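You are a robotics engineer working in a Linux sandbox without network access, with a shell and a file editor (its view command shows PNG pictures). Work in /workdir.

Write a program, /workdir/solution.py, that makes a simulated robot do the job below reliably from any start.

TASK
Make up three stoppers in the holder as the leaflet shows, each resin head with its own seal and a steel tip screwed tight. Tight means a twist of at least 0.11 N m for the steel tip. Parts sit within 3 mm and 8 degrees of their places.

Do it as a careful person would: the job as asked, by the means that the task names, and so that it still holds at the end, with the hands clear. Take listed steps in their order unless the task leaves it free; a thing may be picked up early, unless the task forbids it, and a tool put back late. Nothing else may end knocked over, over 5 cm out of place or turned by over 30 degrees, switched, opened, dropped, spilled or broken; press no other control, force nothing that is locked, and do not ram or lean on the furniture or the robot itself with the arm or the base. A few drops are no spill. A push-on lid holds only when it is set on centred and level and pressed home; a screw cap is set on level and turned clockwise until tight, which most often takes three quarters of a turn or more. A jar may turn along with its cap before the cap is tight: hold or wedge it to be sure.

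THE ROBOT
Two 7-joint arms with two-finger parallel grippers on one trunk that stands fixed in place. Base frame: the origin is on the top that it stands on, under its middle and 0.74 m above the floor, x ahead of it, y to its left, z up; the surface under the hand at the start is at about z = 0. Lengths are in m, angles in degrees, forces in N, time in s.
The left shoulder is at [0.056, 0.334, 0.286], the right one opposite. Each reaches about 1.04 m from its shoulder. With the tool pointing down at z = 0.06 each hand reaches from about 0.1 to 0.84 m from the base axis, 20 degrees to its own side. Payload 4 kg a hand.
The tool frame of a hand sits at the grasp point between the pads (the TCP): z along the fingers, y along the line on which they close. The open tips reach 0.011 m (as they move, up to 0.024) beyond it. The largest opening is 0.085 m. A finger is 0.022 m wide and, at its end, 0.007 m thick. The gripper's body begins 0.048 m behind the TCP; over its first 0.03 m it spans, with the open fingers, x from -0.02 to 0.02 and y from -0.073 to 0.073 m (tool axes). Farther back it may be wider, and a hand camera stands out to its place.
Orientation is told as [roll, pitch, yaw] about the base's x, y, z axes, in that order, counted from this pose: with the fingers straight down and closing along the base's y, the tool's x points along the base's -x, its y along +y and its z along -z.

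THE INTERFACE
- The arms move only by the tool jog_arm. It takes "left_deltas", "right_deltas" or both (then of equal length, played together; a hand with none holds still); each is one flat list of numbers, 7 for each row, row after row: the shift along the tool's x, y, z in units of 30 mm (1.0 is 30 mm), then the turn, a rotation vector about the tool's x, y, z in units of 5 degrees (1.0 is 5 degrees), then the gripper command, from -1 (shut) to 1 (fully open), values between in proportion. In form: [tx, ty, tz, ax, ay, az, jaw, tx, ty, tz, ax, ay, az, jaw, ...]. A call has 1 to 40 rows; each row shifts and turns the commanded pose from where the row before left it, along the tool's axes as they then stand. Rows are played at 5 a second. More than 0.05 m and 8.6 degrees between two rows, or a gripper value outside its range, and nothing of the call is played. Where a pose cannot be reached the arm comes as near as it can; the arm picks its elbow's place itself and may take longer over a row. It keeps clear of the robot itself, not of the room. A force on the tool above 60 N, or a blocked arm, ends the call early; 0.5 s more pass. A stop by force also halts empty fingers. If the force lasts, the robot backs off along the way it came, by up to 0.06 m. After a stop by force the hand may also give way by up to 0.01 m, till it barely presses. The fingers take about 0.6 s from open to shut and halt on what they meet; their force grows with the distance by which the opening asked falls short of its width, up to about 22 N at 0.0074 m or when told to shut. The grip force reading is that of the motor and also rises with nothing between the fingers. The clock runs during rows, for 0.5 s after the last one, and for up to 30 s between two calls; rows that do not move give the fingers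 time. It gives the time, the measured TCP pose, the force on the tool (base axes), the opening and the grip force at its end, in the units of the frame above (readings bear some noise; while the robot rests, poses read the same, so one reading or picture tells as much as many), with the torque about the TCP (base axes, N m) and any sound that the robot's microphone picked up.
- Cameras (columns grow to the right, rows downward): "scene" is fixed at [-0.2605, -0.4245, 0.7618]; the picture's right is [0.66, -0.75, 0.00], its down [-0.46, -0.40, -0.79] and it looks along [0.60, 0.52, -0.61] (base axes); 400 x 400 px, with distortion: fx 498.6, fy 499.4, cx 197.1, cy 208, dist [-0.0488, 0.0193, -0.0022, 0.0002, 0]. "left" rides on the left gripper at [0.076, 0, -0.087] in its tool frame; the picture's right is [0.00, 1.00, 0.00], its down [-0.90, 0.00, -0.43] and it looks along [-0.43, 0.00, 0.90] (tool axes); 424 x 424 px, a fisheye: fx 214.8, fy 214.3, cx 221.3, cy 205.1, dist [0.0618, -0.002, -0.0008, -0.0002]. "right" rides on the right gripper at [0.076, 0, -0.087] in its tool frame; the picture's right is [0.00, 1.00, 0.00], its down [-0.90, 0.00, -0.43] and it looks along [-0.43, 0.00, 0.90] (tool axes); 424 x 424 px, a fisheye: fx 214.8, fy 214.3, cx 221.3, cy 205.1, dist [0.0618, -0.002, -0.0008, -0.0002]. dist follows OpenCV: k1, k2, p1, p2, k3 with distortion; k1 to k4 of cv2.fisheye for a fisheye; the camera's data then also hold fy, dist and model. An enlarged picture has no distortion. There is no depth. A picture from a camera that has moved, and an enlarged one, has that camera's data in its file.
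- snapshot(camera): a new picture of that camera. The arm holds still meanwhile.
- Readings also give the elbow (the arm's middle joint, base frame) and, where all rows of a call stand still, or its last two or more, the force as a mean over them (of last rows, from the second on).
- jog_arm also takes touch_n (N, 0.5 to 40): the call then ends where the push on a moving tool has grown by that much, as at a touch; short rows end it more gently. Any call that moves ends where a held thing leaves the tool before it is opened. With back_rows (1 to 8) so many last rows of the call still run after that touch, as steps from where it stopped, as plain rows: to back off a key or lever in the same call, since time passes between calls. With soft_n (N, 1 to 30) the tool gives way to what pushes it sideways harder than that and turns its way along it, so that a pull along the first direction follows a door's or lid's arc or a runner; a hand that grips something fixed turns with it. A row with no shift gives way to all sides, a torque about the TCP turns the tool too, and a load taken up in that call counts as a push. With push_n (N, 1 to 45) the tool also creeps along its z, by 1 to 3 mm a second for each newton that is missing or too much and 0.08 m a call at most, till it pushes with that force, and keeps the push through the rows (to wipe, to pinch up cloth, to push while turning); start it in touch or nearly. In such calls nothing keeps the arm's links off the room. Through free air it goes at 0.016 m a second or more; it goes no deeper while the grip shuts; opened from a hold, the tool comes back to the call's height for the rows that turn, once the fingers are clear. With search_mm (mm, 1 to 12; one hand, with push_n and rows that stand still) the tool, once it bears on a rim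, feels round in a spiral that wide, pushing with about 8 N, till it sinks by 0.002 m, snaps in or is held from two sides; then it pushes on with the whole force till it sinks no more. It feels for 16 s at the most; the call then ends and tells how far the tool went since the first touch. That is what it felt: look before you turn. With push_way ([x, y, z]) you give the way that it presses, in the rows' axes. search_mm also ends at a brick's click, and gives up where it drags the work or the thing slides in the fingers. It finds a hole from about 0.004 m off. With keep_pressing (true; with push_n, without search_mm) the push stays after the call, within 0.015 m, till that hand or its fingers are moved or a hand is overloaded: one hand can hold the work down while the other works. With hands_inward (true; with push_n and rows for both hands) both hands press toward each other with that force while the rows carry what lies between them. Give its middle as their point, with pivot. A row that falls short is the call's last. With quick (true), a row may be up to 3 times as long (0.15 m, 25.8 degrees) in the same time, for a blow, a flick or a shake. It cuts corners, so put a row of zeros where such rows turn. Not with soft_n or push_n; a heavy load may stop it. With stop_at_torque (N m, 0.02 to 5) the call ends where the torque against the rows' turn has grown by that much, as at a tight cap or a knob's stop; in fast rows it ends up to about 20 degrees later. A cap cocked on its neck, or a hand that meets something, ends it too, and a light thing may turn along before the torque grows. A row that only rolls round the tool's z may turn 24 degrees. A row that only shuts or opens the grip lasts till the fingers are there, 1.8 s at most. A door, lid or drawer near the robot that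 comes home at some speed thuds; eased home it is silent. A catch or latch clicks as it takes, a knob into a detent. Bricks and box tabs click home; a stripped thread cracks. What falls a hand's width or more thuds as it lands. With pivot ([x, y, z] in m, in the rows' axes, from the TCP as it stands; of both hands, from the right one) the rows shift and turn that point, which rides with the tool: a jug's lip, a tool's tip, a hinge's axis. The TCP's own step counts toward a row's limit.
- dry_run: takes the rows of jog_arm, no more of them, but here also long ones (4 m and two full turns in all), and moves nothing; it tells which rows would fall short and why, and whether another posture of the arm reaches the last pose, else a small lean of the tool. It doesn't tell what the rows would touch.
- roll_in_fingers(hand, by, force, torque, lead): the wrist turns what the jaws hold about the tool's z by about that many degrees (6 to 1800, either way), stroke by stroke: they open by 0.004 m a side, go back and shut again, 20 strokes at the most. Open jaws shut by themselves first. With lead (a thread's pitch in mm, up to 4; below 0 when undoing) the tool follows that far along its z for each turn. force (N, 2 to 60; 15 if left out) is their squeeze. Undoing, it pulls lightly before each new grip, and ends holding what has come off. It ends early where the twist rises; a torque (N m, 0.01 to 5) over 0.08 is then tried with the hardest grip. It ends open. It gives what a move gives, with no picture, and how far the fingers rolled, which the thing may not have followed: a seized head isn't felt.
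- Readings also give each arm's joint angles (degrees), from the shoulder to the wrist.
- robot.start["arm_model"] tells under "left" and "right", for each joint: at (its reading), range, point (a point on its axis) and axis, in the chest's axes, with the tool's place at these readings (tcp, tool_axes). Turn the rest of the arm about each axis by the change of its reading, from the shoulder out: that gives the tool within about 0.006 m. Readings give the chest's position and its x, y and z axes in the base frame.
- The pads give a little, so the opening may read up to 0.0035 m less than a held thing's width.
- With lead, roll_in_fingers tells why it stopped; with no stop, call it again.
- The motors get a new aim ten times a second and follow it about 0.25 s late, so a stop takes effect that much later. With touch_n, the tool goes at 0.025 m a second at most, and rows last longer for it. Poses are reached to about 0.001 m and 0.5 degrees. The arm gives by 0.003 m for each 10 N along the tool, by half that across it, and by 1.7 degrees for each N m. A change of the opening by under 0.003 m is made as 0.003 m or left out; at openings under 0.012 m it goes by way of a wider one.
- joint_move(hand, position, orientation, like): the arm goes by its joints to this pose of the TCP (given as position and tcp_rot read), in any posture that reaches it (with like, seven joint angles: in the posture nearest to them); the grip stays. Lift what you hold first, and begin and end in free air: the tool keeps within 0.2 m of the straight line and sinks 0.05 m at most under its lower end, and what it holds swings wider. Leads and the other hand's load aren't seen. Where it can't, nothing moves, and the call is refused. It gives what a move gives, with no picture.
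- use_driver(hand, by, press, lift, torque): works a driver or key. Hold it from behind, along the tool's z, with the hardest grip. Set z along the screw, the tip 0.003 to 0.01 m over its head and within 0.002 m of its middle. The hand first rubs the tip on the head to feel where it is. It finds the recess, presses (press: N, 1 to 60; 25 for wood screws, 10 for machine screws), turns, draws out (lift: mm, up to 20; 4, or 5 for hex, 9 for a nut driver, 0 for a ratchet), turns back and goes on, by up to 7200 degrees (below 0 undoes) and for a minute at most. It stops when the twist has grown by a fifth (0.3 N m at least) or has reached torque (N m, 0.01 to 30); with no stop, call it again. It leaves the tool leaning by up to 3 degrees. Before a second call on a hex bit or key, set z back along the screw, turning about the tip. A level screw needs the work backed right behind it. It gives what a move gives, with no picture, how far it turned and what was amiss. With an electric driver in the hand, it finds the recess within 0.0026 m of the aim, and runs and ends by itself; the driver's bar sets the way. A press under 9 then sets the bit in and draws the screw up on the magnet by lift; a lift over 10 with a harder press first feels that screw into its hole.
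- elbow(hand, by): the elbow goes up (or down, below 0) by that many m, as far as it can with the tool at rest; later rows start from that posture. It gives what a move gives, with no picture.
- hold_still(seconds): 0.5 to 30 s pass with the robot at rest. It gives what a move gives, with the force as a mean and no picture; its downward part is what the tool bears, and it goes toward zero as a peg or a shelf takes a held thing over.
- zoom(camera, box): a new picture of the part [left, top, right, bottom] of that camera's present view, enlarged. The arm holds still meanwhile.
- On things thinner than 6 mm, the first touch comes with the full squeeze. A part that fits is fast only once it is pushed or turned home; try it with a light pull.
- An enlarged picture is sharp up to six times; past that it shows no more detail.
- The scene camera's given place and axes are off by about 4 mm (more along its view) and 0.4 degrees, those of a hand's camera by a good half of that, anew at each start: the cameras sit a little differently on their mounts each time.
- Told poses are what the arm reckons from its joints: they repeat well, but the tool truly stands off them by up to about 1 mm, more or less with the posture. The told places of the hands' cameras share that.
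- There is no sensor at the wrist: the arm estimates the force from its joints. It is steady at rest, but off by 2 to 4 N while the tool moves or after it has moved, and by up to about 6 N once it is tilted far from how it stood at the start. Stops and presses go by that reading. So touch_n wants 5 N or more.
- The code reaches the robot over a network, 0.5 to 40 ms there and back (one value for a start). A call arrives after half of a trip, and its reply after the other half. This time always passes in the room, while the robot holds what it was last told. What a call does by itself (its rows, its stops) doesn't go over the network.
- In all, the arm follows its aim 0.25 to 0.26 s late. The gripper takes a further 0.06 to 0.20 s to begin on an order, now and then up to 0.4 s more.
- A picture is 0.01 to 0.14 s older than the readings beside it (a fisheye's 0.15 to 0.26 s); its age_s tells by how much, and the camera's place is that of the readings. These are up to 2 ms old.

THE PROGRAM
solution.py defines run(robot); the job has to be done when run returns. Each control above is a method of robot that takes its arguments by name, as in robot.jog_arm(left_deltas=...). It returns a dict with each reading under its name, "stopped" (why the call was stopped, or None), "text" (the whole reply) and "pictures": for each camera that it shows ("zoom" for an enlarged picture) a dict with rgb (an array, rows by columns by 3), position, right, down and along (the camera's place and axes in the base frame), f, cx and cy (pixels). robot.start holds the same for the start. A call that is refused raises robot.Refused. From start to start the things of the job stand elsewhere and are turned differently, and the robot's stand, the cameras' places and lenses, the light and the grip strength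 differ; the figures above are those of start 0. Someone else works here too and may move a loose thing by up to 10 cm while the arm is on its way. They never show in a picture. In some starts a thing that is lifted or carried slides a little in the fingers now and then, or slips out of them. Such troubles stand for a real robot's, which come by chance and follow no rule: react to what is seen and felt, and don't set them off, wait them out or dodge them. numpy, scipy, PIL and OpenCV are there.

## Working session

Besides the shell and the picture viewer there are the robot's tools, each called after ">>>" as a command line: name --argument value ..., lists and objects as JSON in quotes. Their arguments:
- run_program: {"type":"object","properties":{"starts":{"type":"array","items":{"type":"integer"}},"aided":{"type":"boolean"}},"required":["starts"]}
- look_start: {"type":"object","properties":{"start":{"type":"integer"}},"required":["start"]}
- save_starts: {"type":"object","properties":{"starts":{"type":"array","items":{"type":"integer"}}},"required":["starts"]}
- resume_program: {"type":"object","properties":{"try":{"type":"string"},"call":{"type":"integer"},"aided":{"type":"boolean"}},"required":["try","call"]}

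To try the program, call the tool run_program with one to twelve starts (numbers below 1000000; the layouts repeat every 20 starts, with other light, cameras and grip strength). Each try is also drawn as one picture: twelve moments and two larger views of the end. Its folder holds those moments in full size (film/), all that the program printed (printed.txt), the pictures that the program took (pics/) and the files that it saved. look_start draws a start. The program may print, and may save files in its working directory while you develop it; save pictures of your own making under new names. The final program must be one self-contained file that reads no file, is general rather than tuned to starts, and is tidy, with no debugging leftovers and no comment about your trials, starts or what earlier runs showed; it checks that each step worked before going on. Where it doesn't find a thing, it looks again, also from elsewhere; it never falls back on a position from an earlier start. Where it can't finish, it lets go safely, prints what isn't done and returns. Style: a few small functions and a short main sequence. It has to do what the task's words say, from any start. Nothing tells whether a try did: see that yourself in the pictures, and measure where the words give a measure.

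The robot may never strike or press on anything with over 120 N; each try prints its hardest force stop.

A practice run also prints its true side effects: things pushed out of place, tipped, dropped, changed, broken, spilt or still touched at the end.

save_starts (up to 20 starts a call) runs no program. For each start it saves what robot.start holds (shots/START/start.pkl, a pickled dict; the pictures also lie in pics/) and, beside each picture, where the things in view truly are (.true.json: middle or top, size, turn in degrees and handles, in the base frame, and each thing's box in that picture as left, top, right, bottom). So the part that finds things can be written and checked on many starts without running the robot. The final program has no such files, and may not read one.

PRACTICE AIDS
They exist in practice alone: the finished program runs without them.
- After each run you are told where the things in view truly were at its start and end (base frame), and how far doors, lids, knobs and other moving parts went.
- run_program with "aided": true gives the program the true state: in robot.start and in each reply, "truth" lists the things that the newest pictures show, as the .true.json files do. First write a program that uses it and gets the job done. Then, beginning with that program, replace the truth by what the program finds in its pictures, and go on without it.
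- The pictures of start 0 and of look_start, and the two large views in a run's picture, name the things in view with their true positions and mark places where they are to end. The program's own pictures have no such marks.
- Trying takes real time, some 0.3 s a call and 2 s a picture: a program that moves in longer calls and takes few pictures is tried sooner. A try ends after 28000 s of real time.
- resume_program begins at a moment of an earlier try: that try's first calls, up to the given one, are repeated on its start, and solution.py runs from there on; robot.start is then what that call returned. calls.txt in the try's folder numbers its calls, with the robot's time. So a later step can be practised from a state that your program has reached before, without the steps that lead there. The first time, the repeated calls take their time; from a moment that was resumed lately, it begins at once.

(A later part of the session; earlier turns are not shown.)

>>> run_program --starts '[43,46,55,56]' --aided true

```text
start 43: the program crashed; ended at 453 s after 214 calls; force stops 0; side effects: none; picture: runs/033_start43/film.png
truly, at the start (base frame, m): square resin head middle [0.233, 0.134, 0.028], turned 2.0 degrees; ribbed seal middle [0.394, 0.114, 0.011], turned 6.0 degrees; six-sided resin head middle [0.209, 0.023, 0.028], turned -8.0 degrees; ribbed seal middle [0.452, -0.039, 0.011], turned -92.0 degrees; eight-sided resin head middle [0.428, 0.182, 0.028], turned -9.0 degrees; ribbed seal middle [0.357, -0.142, 0.011], turned -167.0 degrees; steel tip middle [0.462, 0.037, 0.009], turned 21.0 degrees; steel tip middle [0.277, 0.283, 0.009], turned -179.0 degrees; steel tip middle [0.247, -0.09, 0.009], turned 16.0 degrees; leaflet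 middle [0.618, -0.003, 0.133], turned -91.0 degrees; pouring funnel middle [0.44, 0.46, 0.027], turned 90.0 degrees; funnel block middle [0.44, 0.46, 0.01], turned -90.0 degrees; thumb nut middle [0.335, 0.42, 0.008], turned 90.0 degrees; ball stopper pattern middle [0.345, 0.495, 0.022], turned -90.0 degrees; thumb nut middle [0.265, 0.42, 0.008], turned 90.0 degrees; locating dome middle [0.475, 0.54, 0.009], turned 90.0 degrees
truly, at the end (base frame, m): square resin head middle [0.32, 0.097, 0.043], turned 2.0 degrees; ribbed seal middle [0.32, 0.097, 0.052], turned 21.0 degrees; six-sided resin head middle [0.32, 0.026, 0.043], turned -30.0 degrees; ribbed seal middle [0.32, 0.026, 0.052], turned -77.0 degrees; eight-sided resin head middle [0.32, -0.047, 0.043], turned -45.0 degrees; ribbed seal middle [0.32, -0.047, 0.052], turned -152.0 degrees; steel tip middle [0.32, 0.097, 0.078], turned 97.0 degrees; steel tip middle [0.277, 0.283, 0.009], turned -179.0 degrees; steel tip middle [0.247, -0.09, 0.009], turned 16.0 degrees; leaflet middle [0.618, -0.003, 0.133], turned -91.0 degrees; thumb nut middle [0.335, 0.42, 0.008], turned 90.0 degrees; thumb nut middle [0.265, 0.42, 0.008], turned 90.0 degrees; pouring funnel middle [0.44, 0.46, 0.027], turned 90.0 degrees; funnel block middle [0.44, 0.46, 0.01], turned -90.0 degrees; ball stopper pattern middle [0.345, 0.495, 0.022], turned -90.0 degrees; pointed stopper pattern middle [0.265, 0.495, 0.025], turned -90.0 degrees
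Traceback (most recent call last):
  File "solution.py", line 1426, in run
    try: _run(_Proxy(robot))
         ~~~~^^^^^^^^^^^^^^^
  File "solution.py", line 1355, in run
    job.add(step, index)
    ~~~~~~~^^^^^^^^^^^^^
  File "solution.py", line 1396, in new
    t = time.process_time(); out = old(*a, **k); line = show(out, *a, **k)
                                   ~~~^^^^^^^^^
  File "solution.py", line 1333, in add
    self.advance(kind, index)
    ~~~~~~~~~~~~^^^^^^^^^^^^^
  File "solution.py", line 1310, in advance
    self.finish(self.insert(index), index)
    ~~~~~~~~~~~^^^^^^^^^^^^^^^^^^^^^^^^^^^
  File "solution.py", line 1269, in finish
    self.nip_up(part)
    ~~~~~~~~~~~^^^^^^
  File "solution.py", line 1434, in _nip
    a=[rel()]; _on(j,tip); a.append(rel()); s=j.roll(45,torque=0.14); a.append(rel()); _on(j,tip); a.append(rel())
       ~~~^^
  File "solution.py", line 1432, in rel
    r=j.body.robot.snapshot(camera=hand); T={t['name'][-4:]:t['yaw'] for t in r.get('truth') or [] if t['centre'][2]>0.04 and np.hypot(*(t['centre']-tip.foot)[:2])<0.02}
  File "solution.py", line 1388, in f
    _say(name, hand, opts or '', f"t={rep['time_s']:.0f}", _mm(rep[hand + '_position']), [round(x) for x in rep[hand + '_tcp_rot']], 'w', round(rep[hand + '_gripper_width'] * 1000, 1), 'F', rep[hand + '_force'], (rep['stopped'] or '')[:150], rep.get('sound') or '')
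                                      ~~~^^^^^^^^^^
KeyError: 'time_s'

start 46: the program crashed; ended at 495 s after 217 calls; force stops 0; side effects: none; picture: runs/033_start46/film.png
truly, at the start (base frame, m): square resin head middle [0.316, 0.119, 0.028], turned -97.0 degrees; ribbed seal middle [0.217, -0.345, 0.011], turned 51.0 degrees; six-sided resin head middle [0.169, -0.174, 0.028], turned -178.0 degrees; ribbed seal middle [0.113, -0.169, 0.011], turned -34.0 degrees; eight-sided resin head middle [0.197, 0.029, 0.028], turned 6.0 degrees; ribbed seal middle [0.414, -0.091, 0.011], turned 46.0 degrees; steel tip middle [0.38, 0.09, 0.009], turned 150.0 degrees; steel tip middle [0.188, 0.14, 0.009], turned 172.0 degrees; steel tip middle [0.3, -0.281, 0.009], turned -142.0 degrees; leaflet middle [0.562, -0.098, 0.133], turned -92.0 degrees; lid middle [0.615, -0.605, 0.173], turned -115.0 degrees; pouring funnel middle [0.39, 0.31, 0.027], turned 90.0 degrees; funnel block middle [0.39, 0.31, 0.01], turned -90.0 degrees; thumb nut middle [0.285, 0.27, 0.008], turned 90.0 degrees; spray can middle [0.615, -0.605, 0.089], turned -115.0 degrees
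truly, at the end (base frame, m): square resin head middle [0.27, -0.053, 0.043], turned -88.0 degrees; ribbed seal middle [0.27, -0.053, 0.052], turned 113.0 degrees; six-sided resin head middle [0.27, -0.124, 0.043], turned -150.0 degrees; ribbed seal middle [0.27, -0.124, 0.052], turned -5.0 degrees; eight-sided resin head middle [0.27, -0.197, 0.043], turned 45.0 degrees; ribbed seal middle [0.27, -0.196, 0.052], turned 16.0 degrees; steel tip middle [0.27, -0.053, 0.078], turned -71.0 degrees; steel tip middle [0.188, 0.14, 0.009], turned 172.0 degrees; steel tip middle [0.3, -0.281, 0.009], turned -142.0 degrees; leaflet middle [0.562, -0.098, 0.133], turned -92.0 degrees; thumb nut middle [0.285, 0.27, 0.008], turned 90.0 degrees; thumb nut middle [0.215, 0.27, 0.008], turned 90.0 degrees; pouring funnel middle [0.39, 0.31, 0.027], turned 90.0 degrees; funnel block middle [0.39, 0.31, 0.01], turned -90.0 degrees; faceted stopper pattern middle [0.215, 0.425, 0.023], turned -90.0 degrees; ball stopper pattern middle [0.295, 0.345, 0.022], turned -90.0 degrees
Traceback (most recent call last):
  File "solution.py", line 1426, in run
    try: _run(_Proxy(robot))
         ~~~~^^^^^^^^^^^^^^^
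  File "solution.py", line 1355, in run
    job.add(step, index)
    ~~~~~~~^^^^^^^^^^^^^
  File "solution.py", line 1396, in new
    t = time.process_time(); out = old(*a, **k); line = show(out, *a, **k)
                                   ~~~^^^^^^^^^
  File "solution.py", line 1333, in add
    self.advance(kind, index)
    ~~~~~~~~~~~~^^^^^^^^^^^^^
  File "solution.py", line 1310, in advance
    self.finish(self.insert(index), index)
    ~~~~~~~~~~~^^^^^^^^^^^^^^^^^^^^^^^^^^^
  File "solution.py", line 1269, in finish
    self.nip_up(part)
    ~~~~~~~~~~~^^^^^^
  File "solution.py", line 1434, in _nip
    a=[rel()]; _on(j,tip); a.append(rel()); s=j.roll(45,torque=0.14); a.append(rel()); _on(j,tip); a.append(rel())
       ~~~^^
  File "solution.py", line 1432, in rel
    r=j.body.robot.snapshot(camera=hand); T={t['name'][-4:]:t['yaw'] for t in r.get('truth') or [] if t['centre'][2]>0.04 and np.hypot(*(t['centre']-tip.foot)[:2])<0.02}
  File "solution.py", line 1388, in f
    _say(name, hand, opts or '', f"t={rep['time_s']:.0f}", _mm(rep[hand + '_position']), [round(x) for x in rep[hand + '_tcp_rot']], 'w', round(rep[hand + '_gripper_width'] * 1000, 1), 'F', rep[hand + '_force'], (rep['stopped'] or '')[:150], rep.get('sound') or '')
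                                      ~~~^^^^^^^^^^
KeyError: 'time_s'

start 55: the program crashed; ended at 491 s after 226 calls; force stops 0; side effects: none; picture: runs/033_start55/film.png
truly, at the start (base frame, m): square resin head middle [0.156, 0.088, 0.028], turned 95.0 degrees; ribbed seal middle [0.127, 0.006, 0.011], turned -93.0 degrees; six-sided resin head middle [0.213, 0.167, 0.028], turned -5.0 degrees; ribbed seal middle [0.131, -0.076, 0.011], turned 70.0 degrees; eight-sided resin head middle [0.382, 0.106, 0.028], turned 102.0 degrees; ribbed seal middle [0.089, -0.171, 0.011], turned 78.0 degrees; steel tip middle [0.258, -0.263, 0.009], turned 54.0 degrees; steel tip middle [0.223, 0.085, 0.009], turned 174.0 degrees; steel tip middle [0.474, 0.072, 0.009], turned 64.0 degrees; leaflet middle [0.507, -0.195, 0.133], turned -87.0 degrees; pouring funnel middle [0.39, 0.36, 0.027], turned 90.0 degrees; funnel block middle [0.39, 0.36, 0.01], turned -90.0 degrees; thumb nut middle [0.285, 0.32, 0.008], turned 90.0 degrees; ball stopper pattern middle [0.295, 0.395, 0.022], turned -90.0 degrees; thumb nut middle [0.215, 0.32, 0.008], turned 90.0 degrees; locating dome middle [0.425, 0.44, 0.009], turned 90.0 degrees
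truly, at the end (base frame, m): square resin head middle [0.27, -0.003, 0.043], turned 91.0 degrees; ribbed seal middle [0.27, -0.003, 0.052], turned -123.0 degrees; six-sided resin head middle [0.27, -0.075, 0.043], turned -30.0 degrees; ribbed seal middle [0.27, -0.075, 0.052], turned 25.0 degrees; eight-sided resin head middle [0.27, -0.147, 0.043], turned 90.0 degrees; ribbed seal middle [0.27, -0.147, 0.052], turned 94.0 degrees; steel tip middle [0.258, -0.263, 0.009], turned 54.0 degrees; steel tip middle [0.27, -0.003, 0.078], turned -40.0 degrees; steel tip middle [0.474, 0.072, 0.009], turned 64.0 degrees; leaflet middle [0.507, -0.195, 0.133], turned -87.0 degrees; thumb nut middle [0.285, 0.32, 0.008], turned 90.0 degrees; thumb nut middle [0.215, 0.32, 0.008], turned 90.0 degrees; pouring funnel middle [0.39, 0.36, 0.027], turned 90.0 degrees; faceted stopper pattern middle [0.215, 0.475, 0.023], turned -90.0 degrees; funnel block middle [0.39, 0.36, 0.01], turned -90.0 degrees; ball stopper pattern middle [0.295, 0.395, 0.022], turned -90.0 degrees
Traceback (most recent call last):
  File "solution.py", line 1426, in run
    try: _run(_Proxy(robot))
         ~~~~^^^^^^^^^^^^^^^
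  File "solution.py", line 1355, in run
    job.add(step, index)
    ~~~~~~~^^^^^^^^^^^^^
  File "solution.py", line 1396, in new
    t = time.process_time(); out = old(*a, **k); line = show(out, *a, **k)
                                   ~~~^^^^^^^^^
  File "solution.py", line 1333, in add
    self.advance(kind, index)
    ~~~~~~~~~~~~^^^^^^^^^^^^^
  File "solution.py", line 1310, in advance
    self.finish(self.insert(index), index)
    ~~~~~~~~~~~^^^^^^^^^^^^^^^^^^^^^^^^^^^
  File "solution.py", line 1269, in finish
    self.nip_up(part)
    ~~~~~~~~~~~^^^^^^
  File "solution.py", line 1434, in _nip
    a=[rel()]; _on(j,tip); a.append(rel()); s=j.roll(45,torque=0.14); a.append(rel()); _on(j,tip); a.append(rel())
       ~~~^^
  File "solution.py", line 1432, in rel
    r=j.body.robot.snapshot(camera=hand); T={t['name'][-4:]:t['yaw'] for t in r.get('truth') or [] if t['centre'][2]>0.04 and np.hypot(*(t['centre']-tip.foot)[:2])<0.02}
  File "solution.py", line 1388, in f
    _say(name, hand, opts or '', f"t={rep['time_s']:.0f}", _mm(rep[hand + '_position']), [round(x) for x in rep[hand + '_tcp_rot']], 'w', round(rep[hand + '_gripper_width'] * 1000, 1), 'F', rep[hand + '_force'], (rep['stopped'] or '')[:150], rep.get('sound') or '')
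                                      ~~~^^^^^^^^^^
KeyError: 'time_s'

start 56: the program crashed; ended at 507 s after 230 calls; force stops 0; side effects: none; picture: runs/033_start56/film.png
truly, at the start (base frame, m): square resin head middle [0.196, -0.175, 0.028], turned -52.0 degrees; ribbed seal middle [0.319, -0.359, 0.011], turned 117.0 degrees; six-sided resin head middle [0.332, 0.119, 0.028], turned 167.0 degrees; ribbed seal middle [0.224, -0.526, 0.011], turned 31.0 degrees; eight-sided resin head middle [0.447, 0.036, 0.028], turned -109.0 degrees; ribbed seal middle [0.416, -0.236, 0.011], turned 175.0 degrees; steel tip middle [0.252, -0.126, 0.009], turned 108.0 degrees; steel tip middle [0.222, -0.292, 0.009], turned 164.0 degrees; steel tip middle [0.404, -0.299, 0.009], turned 167.0 degrees; pouring funnel middle [0.44, 0.26, 0.027], turned 90.0 degrees; funnel block middle [0.44, 0.26, 0.01], turned -90.0 degrees; thumb nut middle [0.335, 0.22, 0.008], turned 90.0 degrees; leaflet middle [0.618, -0.191, 0.133], turned -90.0 degrees; ball stopper pattern middle [0.345, 0.295, 0.022], turned -90.0 degrees; thumb nut middle [0.265, 0.22, 0.008], turned 90.0 degrees; locating dome middle [0.475, 0.34, 0.009], turned 90.0 degrees
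truly, at the end (base frame, m): square resin head middle [0.32, -0.103, 0.043], turned 2.0 degrees; ribbed seal middle [0.32, -0.103, 0.052], turned 104.0 degrees; six-sided resin head middle [0.321, -0.175, 0.043], turned 150.0 degrees; ribbed seal middle [0.321, -0.175, 0.052], turned 14.0 degrees; eight-sided resin head middle [0.32, -0.247, 0.043], turned -135.0 degrees; ribbed seal middle [0.319, -0.246, 0.052], turned 175.0 degrees; steel tip middle [0.32, -0.103, 0.078], turned -35.0 degrees; steel tip middle [0.222, -0.292, 0.009], turned 164.0 degrees; steel tip middle [0.404, -0.299, 0.009], turned 167.0 degrees; leaflet middle [0.618, -0.191, 0.133], turned -90.0 degrees; thumb nut middle [0.335, 0.22, 0.008], turned 90.0 degrees; thumb nut middle [0.265, 0.22, 0.008], turned 90.0 degrees; pouring funnel middle [0.44, 0.26, 0.027], turned 90.0 degrees; funnel block middle [0.44, 0.26, 0.01], turned -90.0 degrees; ball stopper pattern middle [0.345, 0.295, 0.022], turned -90.0 degrees; pointed stopper pattern middle [0.265, 0.295, 0.025], turned -90.0 degrees
Traceback (most recent call last):
  File "solution.py", line 1426, in run
    try: _run(_Proxy(robot))
         ~~~~^^^^^^^^^^^^^^^
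  File "solution.py", line 1355, in run
    job.add(step, index)
    ~~~~~~~^^^^^^^^^^^^^
  File "solution.py", line 1396, in new
    t = time.process_time(); out = old(*a, **k); line = show(out, *a, **k)
                                   ~~~^^^^^^^^^
  File "solution.py", line 1333, in add
    self.advance(kind, index)
    ~~~~~~~~~~~~^^^^^^^^^^^^^
  File "solution.py", line 1310, in advance
    self.finish(self.insert(index), index)
    ~~~~~~~~~~~^^^^^^^^^^^^^^^^^^^^^^^^^^^
  File "solution.py", line 1269, in finish
    self.nip_up(part)
    ~~~~~~~~~~~^^^^^^
  File "solution.py", line 1434, in _nip
    a=[rel()]; _on(j,tip); a.append(rel()); s=j.roll(45,torque=0.14); a.append(rel()); _on(j,tip); a.append(rel())
       ~~~^^
  File "solution.py", line 1432, in rel
    r=j.body.robot.snapshot(camera=hand); T={t['name'][-4:]:t['yaw'] for t in r.get('truth') or [] if t['centre'][2]>0.04 and np.hypot(*(t['centre']-tip.foot)[:2])<0.02}
  File "solution.py", line 1388, in f
    _say(name, hand, opts or '', f"t={rep['time_s']:.0f}", _mm(rep[hand + '_position']), [round(x) for x in rep[hand + '_tcp_rot']], 'w', round(rep[hand + '_gripper_width'] * 1000, 1), 'F', rep[hand + '_force'], (rep['stopped'] or '')[:150], rep.get('sound') or '')
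                                      ~~~^^^^^^^^^^
KeyError: 'time_s'
```

```bash
cd /workdir; ls; ls tmp tools; cat tmp/tight.py; cat tmp/dev.py; cat tools/build.sh
```

```text
pics
runs
shots
solution.py
src
src_027
start0
tmp
tools
tmp:
a.png
an.py
an2.py
big1.png
big17.png
big8.png
collect.py
collect2.py
d1.py
d2.py
d3.py
dev.py
drop.py
e.py
e1.py
e1.txt
e10.py
e11.py
e12.py
e13.py
e14.py
e2.py
e2.txt
e3.py
e3.txt
e4.py
e4.txt
e5.py
e6.py
e7.py
e8.py
e9.py
f1.txt
f2.txt
feat.pkl
feat.py
feat2.pkl
feat2.py
feat3.py
m.png
o.txt
p1.py
p2.py
r1.py
r2.py
r3.py
recs.pkl
s1.py
s2.pkl
s2.py
sm1.png
sm17.png
sm8.png
t1.py
t2.py
t3.py
t4.py
t5.py
t6.py
t7.py
t8.py
tight.py
tint.py
u1.py
u10.py
u2.py
u3.py
u4.py
u5.py
u6.py
u7.py
u8.py
u9.py
v.py
v2.py

tools:
base.py
build.sh
cam.py
data.py
ed.py
ev.py
fake.py
fakeall.sh
grips.py
kin0.py
mont.py
recs.py
sum.sh
zp.py
_on=Job.nip_up
def _nip(j,tip):
    hand=j.held[0]
    def rel():
        r=j.body.robot.snapshot(camera=hand); T={t['name'][-4:]:t['yaw'] for t in r.get('truth') or [] if t['centre'][2]>0.04 and np.hypot(*(t['centre']-tip.foot)[:2])<0.02}
        return T[' tip']-T['head']
    a=[rel()]; _on(j,tip); a.append(rel()); s=j.roll(45,torque=0.14); a.append(rel()); _on(j,tip); a.append(rel())
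    print('TIGHT moved by nip, by 0.14 check, by second nip:',((-np.diff(a)+180)%360-180).tolist(),s[:30])
Job.nip_up=_nip


import time, json, traceback
_log = open('log.txt', 'w', buffering=1)
_state = {'n': 0, 'body': None}
def _say(*a): print(f"[{_state['n']}]", *a, file=_log)
def _mm(v): return np.round(np.asarray(v, float) * 1000, 1).tolist()
def _part(p): return None if p is None else f"{p.kind.name} {_mm(p.middle)} yaw {p.yaw:.0f} pitch {p.pitch}"
_print = print
def print(*a, **k):
    _print(*a, **k)
    if 'file' not in k: _say('PRINT', *a)
class _Proxy:
    def __init__(s, r): s.r, s.start, s.Refused = r, r.start, r.Refused
    def __getattr__(s, name):
        def f(**k):
            _state['n'] += 1
            try: rep = getattr(s.r, name)(**k)
            except s.Refused as e:
                _say(name, 'REFUSED', str(e)[:300], k.get('hand'), np.round(k.get('like', 0)).tolist(), 'from', _state['last'].get(f"{k.get('hand')}_joint angles")); raise
            if 'time_s' in rep: _state['last'] = rep
            hand = k.get('hand') or k.get('camera') or ('left' if 'left_deltas' in k else 'right')
            opts = {a: b for a, b in k.items() if a in ('touch_n', 'push_n', 'search_mm', 'by', 'torque')}
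            if name == 'dry_run':
                if 'every row' not in rep['text']: _say(name, rep['text'][:300])
            elif name != 'zoom' and name != 'hold_still':
                _say(name, hand, opts or '', f"t={rep['time_s']:.0f}", _mm(rep[hand + '_position']), [round(x) for x in rep[hand + '_tcp_rot']], 'w', round(rep[hand + '_gripper_width'] * 1000, 1), 'F', rep[hand + '_force'], (rep['stopped'] or '')[:150], rep.get('sound') or '')
                if name == 'roll_in_fingers' or 'search_mm' in k: _say('   ', ' | '.join(l for l in rep['text'].split('\n') if not l.startswith(('left_', 'right_', 'chest', 'time_s')))[:600], rep[hand + '_joint angles'])
            if name == 'zoom': _state['truth'] = rep.get('truth'); _state['zoom'] = (_state['n'], hand); _state['z'] = _state.get('z', -1) + 1
            return rep
        return f
def _wrap(owner, name, show):
    old = owner[name] if isinstance(owner, dict) else getattr(owner, name)
    def new(*a, **k):
        t = time.process_time(); out = old(*a, **k); line = show(out, *a, **k)
        if line: _say(name.upper(), line, f'cpu {time.process_time() - t:.1f}')
        return out
    owner.__setitem__(name, new) if isinstance(owner, dict) else setattr(owner, name, new)
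_records = []
def _ident(out, picture, point, kinds, least, **k):
    T = [t for t in _state.get('truth') or [] if np.hypot(*(np.array(t['centre']) - point)[:2]) < 0.03]
    _records.append(dict(zoom=_state['z'], call=_state['zoom'][0], eye=picture.eye.tolist(), point=np.asarray(point).tolist(), kinds=[x.name for x in kinds], out=_part(out), truth=T))
    return f"at {_mm(point)} -> {_part(out)} " + (f'score {likeness(picture, *refine(picture, out)):.2f} ' if out else '') + ' '.join(f"TRUE {t['name']} {_mm(t['centre'])} {t['yaw']} {t['tilt']}" for t in T)
_wrap(globals(), 'identify', _ident)
_wrap(globals(), 'measure_holder', lambda o, *a: f'{_mm(o[0].foot)} {o[0].yaw:.2f} {o[1]:.2f}')
_wrap(Eyes, 'survey', lambda o, e: f'{e.room.holder} {e.room.leaflet}')
_wrap(Eyes, 'calibrate', lambda o, e: f'{_mm(e.room.holder.foot)} {e.room.holder.yaw:.2f} {[_mm(x) for x in e.offset.values()]}')
_wrap(Eyes, 'scan', lambda o, e, p, d, l: f'{_mm(p)} {d} missing {[k.name for k in e.room.missing()]} others {len(e.room.others)}')
_wrap(Eyes, 'search_holder', lambda o, e, k, l: f'{k.name} {l} -> {_part(o)} TRUE ' + str([(t['name'][:9], _mm(t['centre']), t['tilt']) for t in _state.get('truth') or [] if k.name.split()[-1] in t['name']]))
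_wrap(Job, 'insert', lambda o, j, i: f'{_part(o)} aim {_mm(carry(j.held[1], j.held[2], o, 0).place)}')
_wrap(Job, 'put_down', lambda o, j, *p: f'{_part(j.room.loose[-1])} tilt {np.degrees(np.arcsin(j.held[2].axes[2,0])):.0f}')
_wrap(Job, 'add', lambda o, j, k, i: f'DONE {STOPPERS[i][k].name} {i}')
_old_confirm = Eyes.confirm
def _confirm(e, hand, part):
    z = e.zoom
    def zoom(*a):
        pic = z(*a); seen, score = refine(pic, part); _say('CONFIRM', part.kind.name, _mm(seen.foot - part.foot), f'{score:.2f} tint {tint_error(pic, seen):.2f}')
        _records.append(dict(zoom=_state['z'], call=_state['zoom'][0], eye=pic.eye.tolist(), point=part.foot.tolist(), kinds=[part.kind.name], out='confirm', yaw=float(part.yaw))); return pic
    e.zoom = zoom
    try: return _old_confirm(e, hand, part)
    finally: del e.zoom
Eyes.confirm = _confirm
_run = run
def run(robot):
    try: _run(_Proxy(robot))
    finally: json.dump(_records, open('records.json', 'w')); _say('cpu', time.process_time())
#!/bin/bash
cd /workdir; if [ "$1" = dev ]; then cat src/*.py tmp/dev.py > solution.py; else cat src/*.py > solution.py; fi; python3 -c "import ast;ast.parse(open('solution.py').read())"; python3 -m pyflakes solution.py 2>/dev/null | head
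```

```bash
cd /workdir; wc -l src/*; cat src/6_job.py
```

```text
  237 src/1_parts.py
  164 src/2_arm.py
  230 src/3_motion.py
  191 src/4_vision.py
  152 src/5_eyes.py
  387 src/6_job.py
 1361 total
SKEWS = (0, 15, 30, 90, 45, 75, 60)     # of the jaws to a lying part, the best first


def finger_ends(kind, axes):
    """The two corners of a finger's end, from the TCP, as they stand when it holds the part."""
    return finger_reach(kind.width) * axes[:, 2] + np.outer([-1, 1], FINGER_HALF * axes[:, 0])


def grasp(part, yaw, tilt, depth=0.0004):
    """The aim for taking a part round its thickest place, with the finger tips this far over its foot."""
    axes = attitude(yaw, tilt)
    ends, across = finger_ends(part.kind, axes), axes[:, 1]
    contact = ends.mean(axis=0) + np.sign(tilt) * (ends[0] - ends[1]) / 4
    waist = part.world(UP * min(0.4 * part.kind.width, 0.013))
    waist += across * (np.mean(part.extent(across)) - waist @ across)
    height = part.foot[2] + depth - ends[:, 2].min()
    return Aim(np.r_[(waist - contact)[:2], height], axes, 0.06 * UP, abs(tilt) / 15, part)


def slanted(aim):
    """The same aim, approached from the side that the hand leans to."""
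    return replace(aim, approach=0.03 * UP - 0.045 * aim.axes[:, 2], cost=aim.cost + 0.5)


def standing_grasp(part, tilt):
    """The aim for taking a lying part from the side of its point, with its base left free."""
    aim, axis = grasp(part, part.yaw + 180 * (tilt < 0), tilt), part.axes[:, 2]
    free = ((aim.place + finger_ends(part.kind, aim.axes) - part.base) @ axis).min()
    slide = (part.kind.margin - free) * axis * [1, 1, 0] / (1 - axis[2] ** 2)
    return replace(aim, place=aim.place + slide, cost=0.0)


def yaws_alike(kind):
    return np.arange(0, 360, 360 / (kind.flats or 24))


def upright_grasps(part, tilts):
    aims = [grasp(part, part.yaw + 90 + yaw, tilt, part.kind.grip) for yaw in yaws_alike(part.kind) for tilt in tilts]
    return aims + [slanted(aim) for aim in aims if aim.cost]


def standing_grasps(part):
    return [standing_grasp(part, tilt) for tilt in (-25 - part.pitch, -22 - part.pitch, 60, 66)]


def low_grasps(part, skew):
    """The aims for taking a part low down as it lies, with the jaws this much askew, and the opening for them."""
    aims = [grasp(part, part.yaw + yaw, tilt)
            for yaw in {skew, -skew, 180 + skew, 180 - skew} for tilt in (0, -10, 10, -22, 22, -38, 38)]
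    aims += [replace(aim, place=aim.place + shift * np.cross(UP, aim.axes[:, 1]), cost=aim.cost + 0.5)
             for aim in aims for shift in (-0.006, 0.006)]
    return aims, np.ptp(part.extent(aims[0].axes[:, 1])) + 0.011


def carry(part, aim, target, rise):
    """The aim that sets a part, which was taken at an aim, down as the target."""
    turning = target.axes @ part.axes.T
    return Aim(target.base + turning @ (aim.place - part.base), turning @ aim.axes, rise * UP, part=target)


def turn_between(part, other):
    """The least turn about the vertical that makes the one part look like the other."""
    if not (part.lying or part.kind.flats):
        return 0.0
    period = (180 if part.kind in SEALS else 360) if part.lying else 360 / part.kind.flats
    return (other.yaw - part.yaw + period / 2) % period - period / 2


def agrees(seen, part):
    return (seen.lying == part.lying and abs(turn_between(part, seen)) < 10
            and np.linalg.norm(seen.middle - part.middle) < 0.005)


def roomy(plans):
    """The plans in which the arm is unfolded enough to roll the wrist to and fro."""
    return [plan for plan in plans if plan.posture[3] < np.radians(122)]


def holds(plans):
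    """The plans in groups of the same hand and tilt."""
    groups = {}
    for plan in plans:
        groups.setdefault((plan.hand, round(plan.aim.axes[2, 0], 2)), []).append(plan)
    return list(groups.values())


class Job:
    """Takes the parts one at a time and fits them."""
    ATTEMPTS = 30

    def __init__(self, robot):
        self.room = Room()
        self.body = Body(robot, self.room)
        self.eyes = Eyes(self.body)
        self.held = None        # the hand, the part as it was taken and the aim at which it was
        self.doubts = 0         # how often in a row a part was not resting as expected
        self.turned = 0.0       # how far the tip in work has been rolled down its thread

    def look_round(self):
        for hand in HANDS:
            x, y, z = self.body.pose(hand)[0]
            for place in ((x - 0.03, y, max(z, 0.33)), (0.32, y, 0.35)):
                self.body.jog(hand, np.array(place), step=0.03)
        self.eyes.survey()
        self.eyes.calibrate()
        self.eyes.search(self.room.holder.foot)

    def seat_plans(self, hand, part, aim, index):
        """Ways to bring a part, held as at the aim, to its seat."""
        kind, holder = part.kind, self.room.holder
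        seats = [Part(kind, holder.pocket(index) + kind.seat * UP, holder.yaw + yaw) for yaw in yaws_alike(kind)]
        aims = [carry(part, aim, seat, kind.entry - kind.seat + 0.035) for seat in seats]
        plans = self.body.plans(aims, kind.opening, (hand,), ignore=self.room.fitted[index])
        return roomy(plans) if kind is TIP else plans

    def fitting_plans(self, part, index, ignore=()):
        """Ways to take an upright part so that the same hand can fit it."""
        aims = upright_grasps(part, (0,) if part.kind is TIP else (0, -15, 15, -28, 28))
        options = []
        for plans in holds(self.body.plans(aims, part.kind.opening, ignore=[part, *ignore])):
            if not options or plans[0].cost < min(cost for cost, _ in options):
                seats = self.seat_plans(plans[0].hand, part, plans[0].aim, index)
                options += [(plans[0].cost + seat.cost, plans) for seat in seats[:1]]
        return min(options, key=lambda option: option[0])[1] if options else []

    def free_spots(self, part):
        """Places on the bench with room round them, well apart, the handiest for this part first."""
        room, points = self.room, self.room.bench(0.03) + 0.01 * UP
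        gaps = np.minimum.reduce([room.things_distance(points, [part]), room.furniture_distance(points),
                                  room.leaflet.distance(points) - 0.03, self.body.trunk_distance(points) - 0.05])
        costs = sum(np.linalg.norm(points - near, axis=1) for near in (part.foot, room.holder.foot))
        order, spots = np.argsort(costs - 8 * np.minimum(gaps, 0.08)), []
        for point in points[order][gaps[order] > 0.04] * [1, 1, 0]:
            if all(np.linalg.norm(point - spot) > 0.065 for spot in spots):
                spots.append(point)
        return spots[:20]

    def spot_plans(self, hand, part, aim, pitch, index=None):
        """Ways to set a part, held as at the aim, on a free spot; with an index, one that leads on to that stopper."""
        body, kind, found = self.body, part.kind, []
        for rank, spot in enumerate(self.free_spots(part)):
            aims = [carry(part, aim, Part(kind, spot, yaw, pitch), 0.06) for yaw in range(0, 360, 20)]
            plans = body.plans(aims, kind.opening, (hand,), ignore=[part])
            if index is not None and pitch is None:
                plans = [plan for plan in plans[:2] if self.fitting_plans(plan.aim.part, index, [part])]
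            elif index is not None:
                aims = [standing_grasps(plan.aim.part)[0] for plan in plans]
                onward = {plan.aim.part: plan.cost for plan in body.plans(aims, kind.opening, ignore=[part])[::-1]}
                plans = [replace(plan, cost=(plan.cost + onward[plan.aim.part]) / 2)
                         for plan in plans if plan.aim.part in onward]
            found = sorted(found + plans, key=lambda plan: plan.cost)
            if found and found[0].cost < 1.3 + 0.1 * rank:
                break
        return found

    def take(self, part, plans, opening):
        """Take the part if a last look finds it where it was, or at the third try by feel; tells whether it did."""
        body, kind = self.body, part.kind
        plan = body.go_to(plans)
        body.set_jaws(plan.hand, opening)
        picture = self.eyes.zoom(plan.hand, part.middle, 0.045)
        seen = identify(picture, np.r_[part.middle[:2], part.foot[2]], [kind], 0.3)
        self.room.loose.remove(part)
        if seen and agrees(seen, part):
            part = part.moved((seen.middle - part.middle) * [1, 1, 0]).turned(turn_between(part, seen), part.pitch)
        elif self.doubts < 2:
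            self.doubts += 1
            if seen is None:
                raise Failed(f"the {kind.name} is no longer where it was")
            self.room.loose.append(seen)
            return False
        self.doubts = 0
        self.grip(plan.hand, carry(plan.aim.part, plan.aim, part, 0.0))
        body.back_out()
        return True

    def grip(self, hand, aim, allowed=0.003):
        """Lower the open fingers to within so much of the aim, and shut them on its part."""
        body, kind = self.body, aim.part.kind
        opening, posture = body.opening[hand], body.joints(hand)
        if body.feel_down(hand, aim.place, aim.axes) > allowed:
            body.refused[hand].append(posture)
            raise Failed(f"the fingers met something beside the {kind.name}")
        body.set_jaws(hand, 0.0)
        if not kind.width - 0.004 < body.width(hand) < opening - 0.003:
            body.set_jaws(hand, opening)
            raise Failed(f"the fingers did not close on the {kind.name}")
        body.load[hand], self.held = body.width(hand), (hand, aim.part, aim)

    def put_down(self, plans, allowed=0.012):
        """Set the held part on the bench, unless it meets something more than so far above it."""
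        body, plan = self.body, self.body.go_to(plans)
        hand, aim = plan.hand, plan.aim
        if body.feel_down(hand, aim.place - 0.008 * UP, aim.axes, force=5) - 0.008 > allowed:
            self.room.others.append(aim.part.foot)
            raise Failed("something lies on the free spot")
        body.set_jaws(hand, max(body.width(hand), aim.part.kind.width) + 0.016)
        self.room.loose.append(aim.part)
        body.back_out()

    def lay_aside(self):
        """Come up, and put down whatever is in the fingers, however it hangs there."""
        self.body.back_out()
        if any(self.body.load.values()):
            self.put_down(self.spot_plans(*self.held, self.held[1].pitch), np.inf)

    def grip_unseen(self, plans, opening, allowed):
        plan = self.body.go_to(plans)
        self.body.set_jaws(plan.hand, opening)
        self.grip(plan.hand, plan.aim, allowed)

    def grip_tip(self, tip):
        """Take hold of a tip that is on its stud, ready to roll it."""
        self.grip_unseen(roomy(self.body.plans(upright_grasps(tip, [0]), TIP.opening)), TIP.opening, 0.003)

    def move_aside(self, part):
        """Take a part with the fingers wide open, however it rests, and lay it on a free spot."""
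        choices = [low_grasps(part, skew) for skew in SKEWS]
        opening = min(max(opening for _, opening in choices) + 0.006, FULL_OPENING)
        aims = [replace(aim, cost=aim.cost + 0.3 * rank * part.lying)
                for rank, (aims, _) in enumerate(choices) for aim in aims]
        self.grip_unseen(self.body.plans(aims, opening), opening, 0.008)
        self.lay_aside()

    def restage(self, part, index):
        """Stand or move a part so that it is a step nearer to being fitted; tells if there is a way to."""
        kind = part.kind
        if part.lying:
            choices = [(standing_grasps(part), kind.opening, None)]
            choices += [(*low_grasps(part, skew), part.pitch) for skew in SKEWS]
        else:
            choices = [(upright_grasps(part, (0, -15, 15, -30, 30, 45, 60)), kind.opening, None)]
        for aims, opening, pitch in choices:
            for plans in holds(self.body.plans(aims, opening, ignore=[part])):
                if self.spot_plans(plans[0].hand, part, plans[0].aim, pitch, index):
                    if self.take(part, plans, opening):
                        self.put_down(self.spot_plans(*self.held, pitch, index))
                    return True
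        return False

    def insert(self, index):
        """Lower the held part onto its seat, feeling round for it if it meets the rim."""
        body, (hand, part, _) = self.body, self.held
        aim, kind = body.go_to(self.seat_plans(*self.held, index)).aim, part.kind
        place, allowed = aim.place, min(0.4 * (kind.entry - kind.seat), 0.006)
        for attempt in range(3):
            if attempt:
                body.stay(hand, 2, push_n=10, search_mm=5, push_way=(-UP @ aim.axes).tolist())
                place = np.r_[body.pose(hand)[0][:2], place[2]]
            if body.pose(hand)[0][2] > place[2] + allowed:
                body.feel_down(hand, place - 0.004 * UP, aim.axes)
            if body.pose(hand)[0][2] < place[2] + allowed:
                return aim.part
        if kind is TIP and body.pose(hand)[0][2] < place[2] + 0.012:
            return aim.part     # it may only have slid in the fingers; the rolling will tell
        raise Failed(f"the {kind.name} did not go down onto its seat")

    def roll(self, degrees, **options):
        """Roll the held tip along its thread; tells how far, and why the rolling stopped."""
        hand = self.held[0]
        self.body.load[hand] = 0.0
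        reply = self.body.call("roll_in_fingers", hand=hand, by=degrees,
                               lead=float(np.sign(degrees) * THREAD_PITCH), **options)
        if "shut on nothing" in reply["text"]:
            raise Failed("the steel tip has left its stud")
        self.turned = max(self.turned + reply.get("fingers rolled", 0.0), 0.0)
        return reply["stopped"] or ""

    def screw_tight(self, tip):
        """Roll the tip down its whole thread, till the twist reads well over the 0.11 N m that count as tight."""
        for torque in (0.16, 0.16, 0.15, 0.14, 0.13):
            stop = self.roll(900, torque=torque)
            if "rose to the torque" in stop:
                if self.turned > 200 * THREAD_TURNS:
                    return tip.moved(-THREAD_TURNS * THREAD_PITCH / 1000 * UP)
                break
            if stop:
                self.body.back_out()
                self.grip_tip(tip)
        if "come off" in self.roll(-1500):
            self.body.load[self.held[0]] = self.body.width(self.held[0])
        raise Failed("the steel tip did not run down its thread")

    def nip_up(self, tip):
        """The twist is read only roughly, so take the tip by its knurl and turn on till the hardest grip slips."""
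        body, hand = self.body, self.held[0]
        body.set_jaws(hand, TIP.opening)
        body.jog(hand, np.r_[body.pose(hand)[0][:2], grasp(tip, 0, 0, TIP.grip).place[2]], step=0.003, touch_n=7)
        self.roll(45, force=60, torque=0.3)

    def finish(self, part, index):
        """Screw the seated part tight if it is a tip, let go of it, and see that it is in place."""
        if part.kind is TIP:
            part = self.screw_tight(part)
            self.nip_up(part)
        self.body.set_jaws(self.held[0], part.kind.opening)
        self.body.back_out()
        self.room.fitted[index].append(part)
        if not self.eyes.confirm(self.held[0], part):
            self.room.fitted[index].remove(part)
            raise Failed(f"the {part.kind.name} is not on its seat")

    def rescue(self, part):
        """Take a part off the holder; but a tip on a stud would take its stopper along, so that is screwed tight."""
        holder = self.room.holder
        if part.kind is not TIP or part.lying or part.foot[2] < TIP.seat - 0.001:
            return self.move_aside(part)
        index = min(range(3), key=lambda index: np.linalg.norm(holder.pocket(index) - part.foot))
        tip = Part(TIP, holder.pocket(index) + TIP.seat * UP)
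        self.grip_tip(tip)
        return self.finish(tip, index)

    def recover(self, kind):
        """Lay down what is held, and look for whatever has gone astray."""
        self.lay_aside()
        near = min((self.body.pose(hand)[0] for hand in HANDS), key=lambda tcp: tcp[2])
        for distance, least_on_bench, least_on_holder in ((0.42, 0.4, 0.3), (0.3, 0.4, 0.2), (0.36, 0.3, 0.05)):
            self.eyes.search(near, distance, least_on_bench)
            for missing in self.room.missing():
                part = self.eyes.search_holder(missing, least_on_holder)
                if part:
                    self.rescue(part)
            if self.room.loose_parts(kind) or kind not in self.room.missing():
                return
            self.room.loose, self.room.others = [], []
        raise Unfinished(f"the {kind.name} was not found")

    def advance(self, kind, index):
        """Fit a part of this kind or else make that easier, if need be by moving a neighbour away."""
        loose, pocket = self.room.loose, self.room.holder.pocket(index)
        parts = sorted(self.room.loose_parts(kind), key=lambda part: part.lying + np.linalg.norm(part.foot - pocket))
        for part in parts:
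            plans = [] if part.lying else self.fitting_plans(part, index)
            if plans and self.take(part, plans, kind.opening):
                self.turned = 0.0
                self.finish(self.insert(index), index)
            if plans or self.restage(part, index):
                return
        for other in [other for other in loose if 0 < np.linalg.norm(other.middle - parts[0].middle) < 0.07]:
            if self.restage(other, [other.kind in kinds for kinds in STOPPERS].index(True)):
                return
        if self.room.others:
            self.room.others = []
        else:
            loose.remove(parts[0])
            self.room.others = [parts[0].middle * [1, 1, 0]]
        raise Failed(f"the {kind.name} can't be taken where it lies")

    def add(self, step, index):
        """Give a stopper the part that this step asks for, whatever has to be done first."""
        kind, trouble = STOPPERS[index][step], False
        for _ in range(self.ATTEMPTS):
            try:
                if len(self.room.fitted[index]) > step:
                    return
                if trouble or not self.room.loose_parts(kind):
                    self.recover(kind)
                else:
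                    self.advance(kind, index)
                trouble = False
            except Failed as failure:
                print(f"Trying again: {failure}.")
                trouble = True
        raise Unfinished(f"the {kind.name} could not be fitted")

    def withdraw(self):
        """Leave nothing in the fingers, and take the hands away."""
        with suppress(Failed):
            self.lay_aside()
        for hand in HANDS:
            with suppress(Failed):
                self.body.park(hand)


def run(robot):
    job = Job(robot)
    try:
        job.look_round()
        for step in range(3):
            for index in range(len(STOPPERS)):
                job.add(step, index)
        print("All three stoppers are made up.")
    except (Failed, Unfinished) as failure:
        left = [f"{kind.name} in the {kinds[0].name}'s pocket"
                for kinds, fitted in zip(STOPPERS, job.room.fitted) for kind in kinds[len(fitted):]]
        print(f"Stopping: {failure}. Not done: {'; '.join(left)}.")
    job.withdraw()
```

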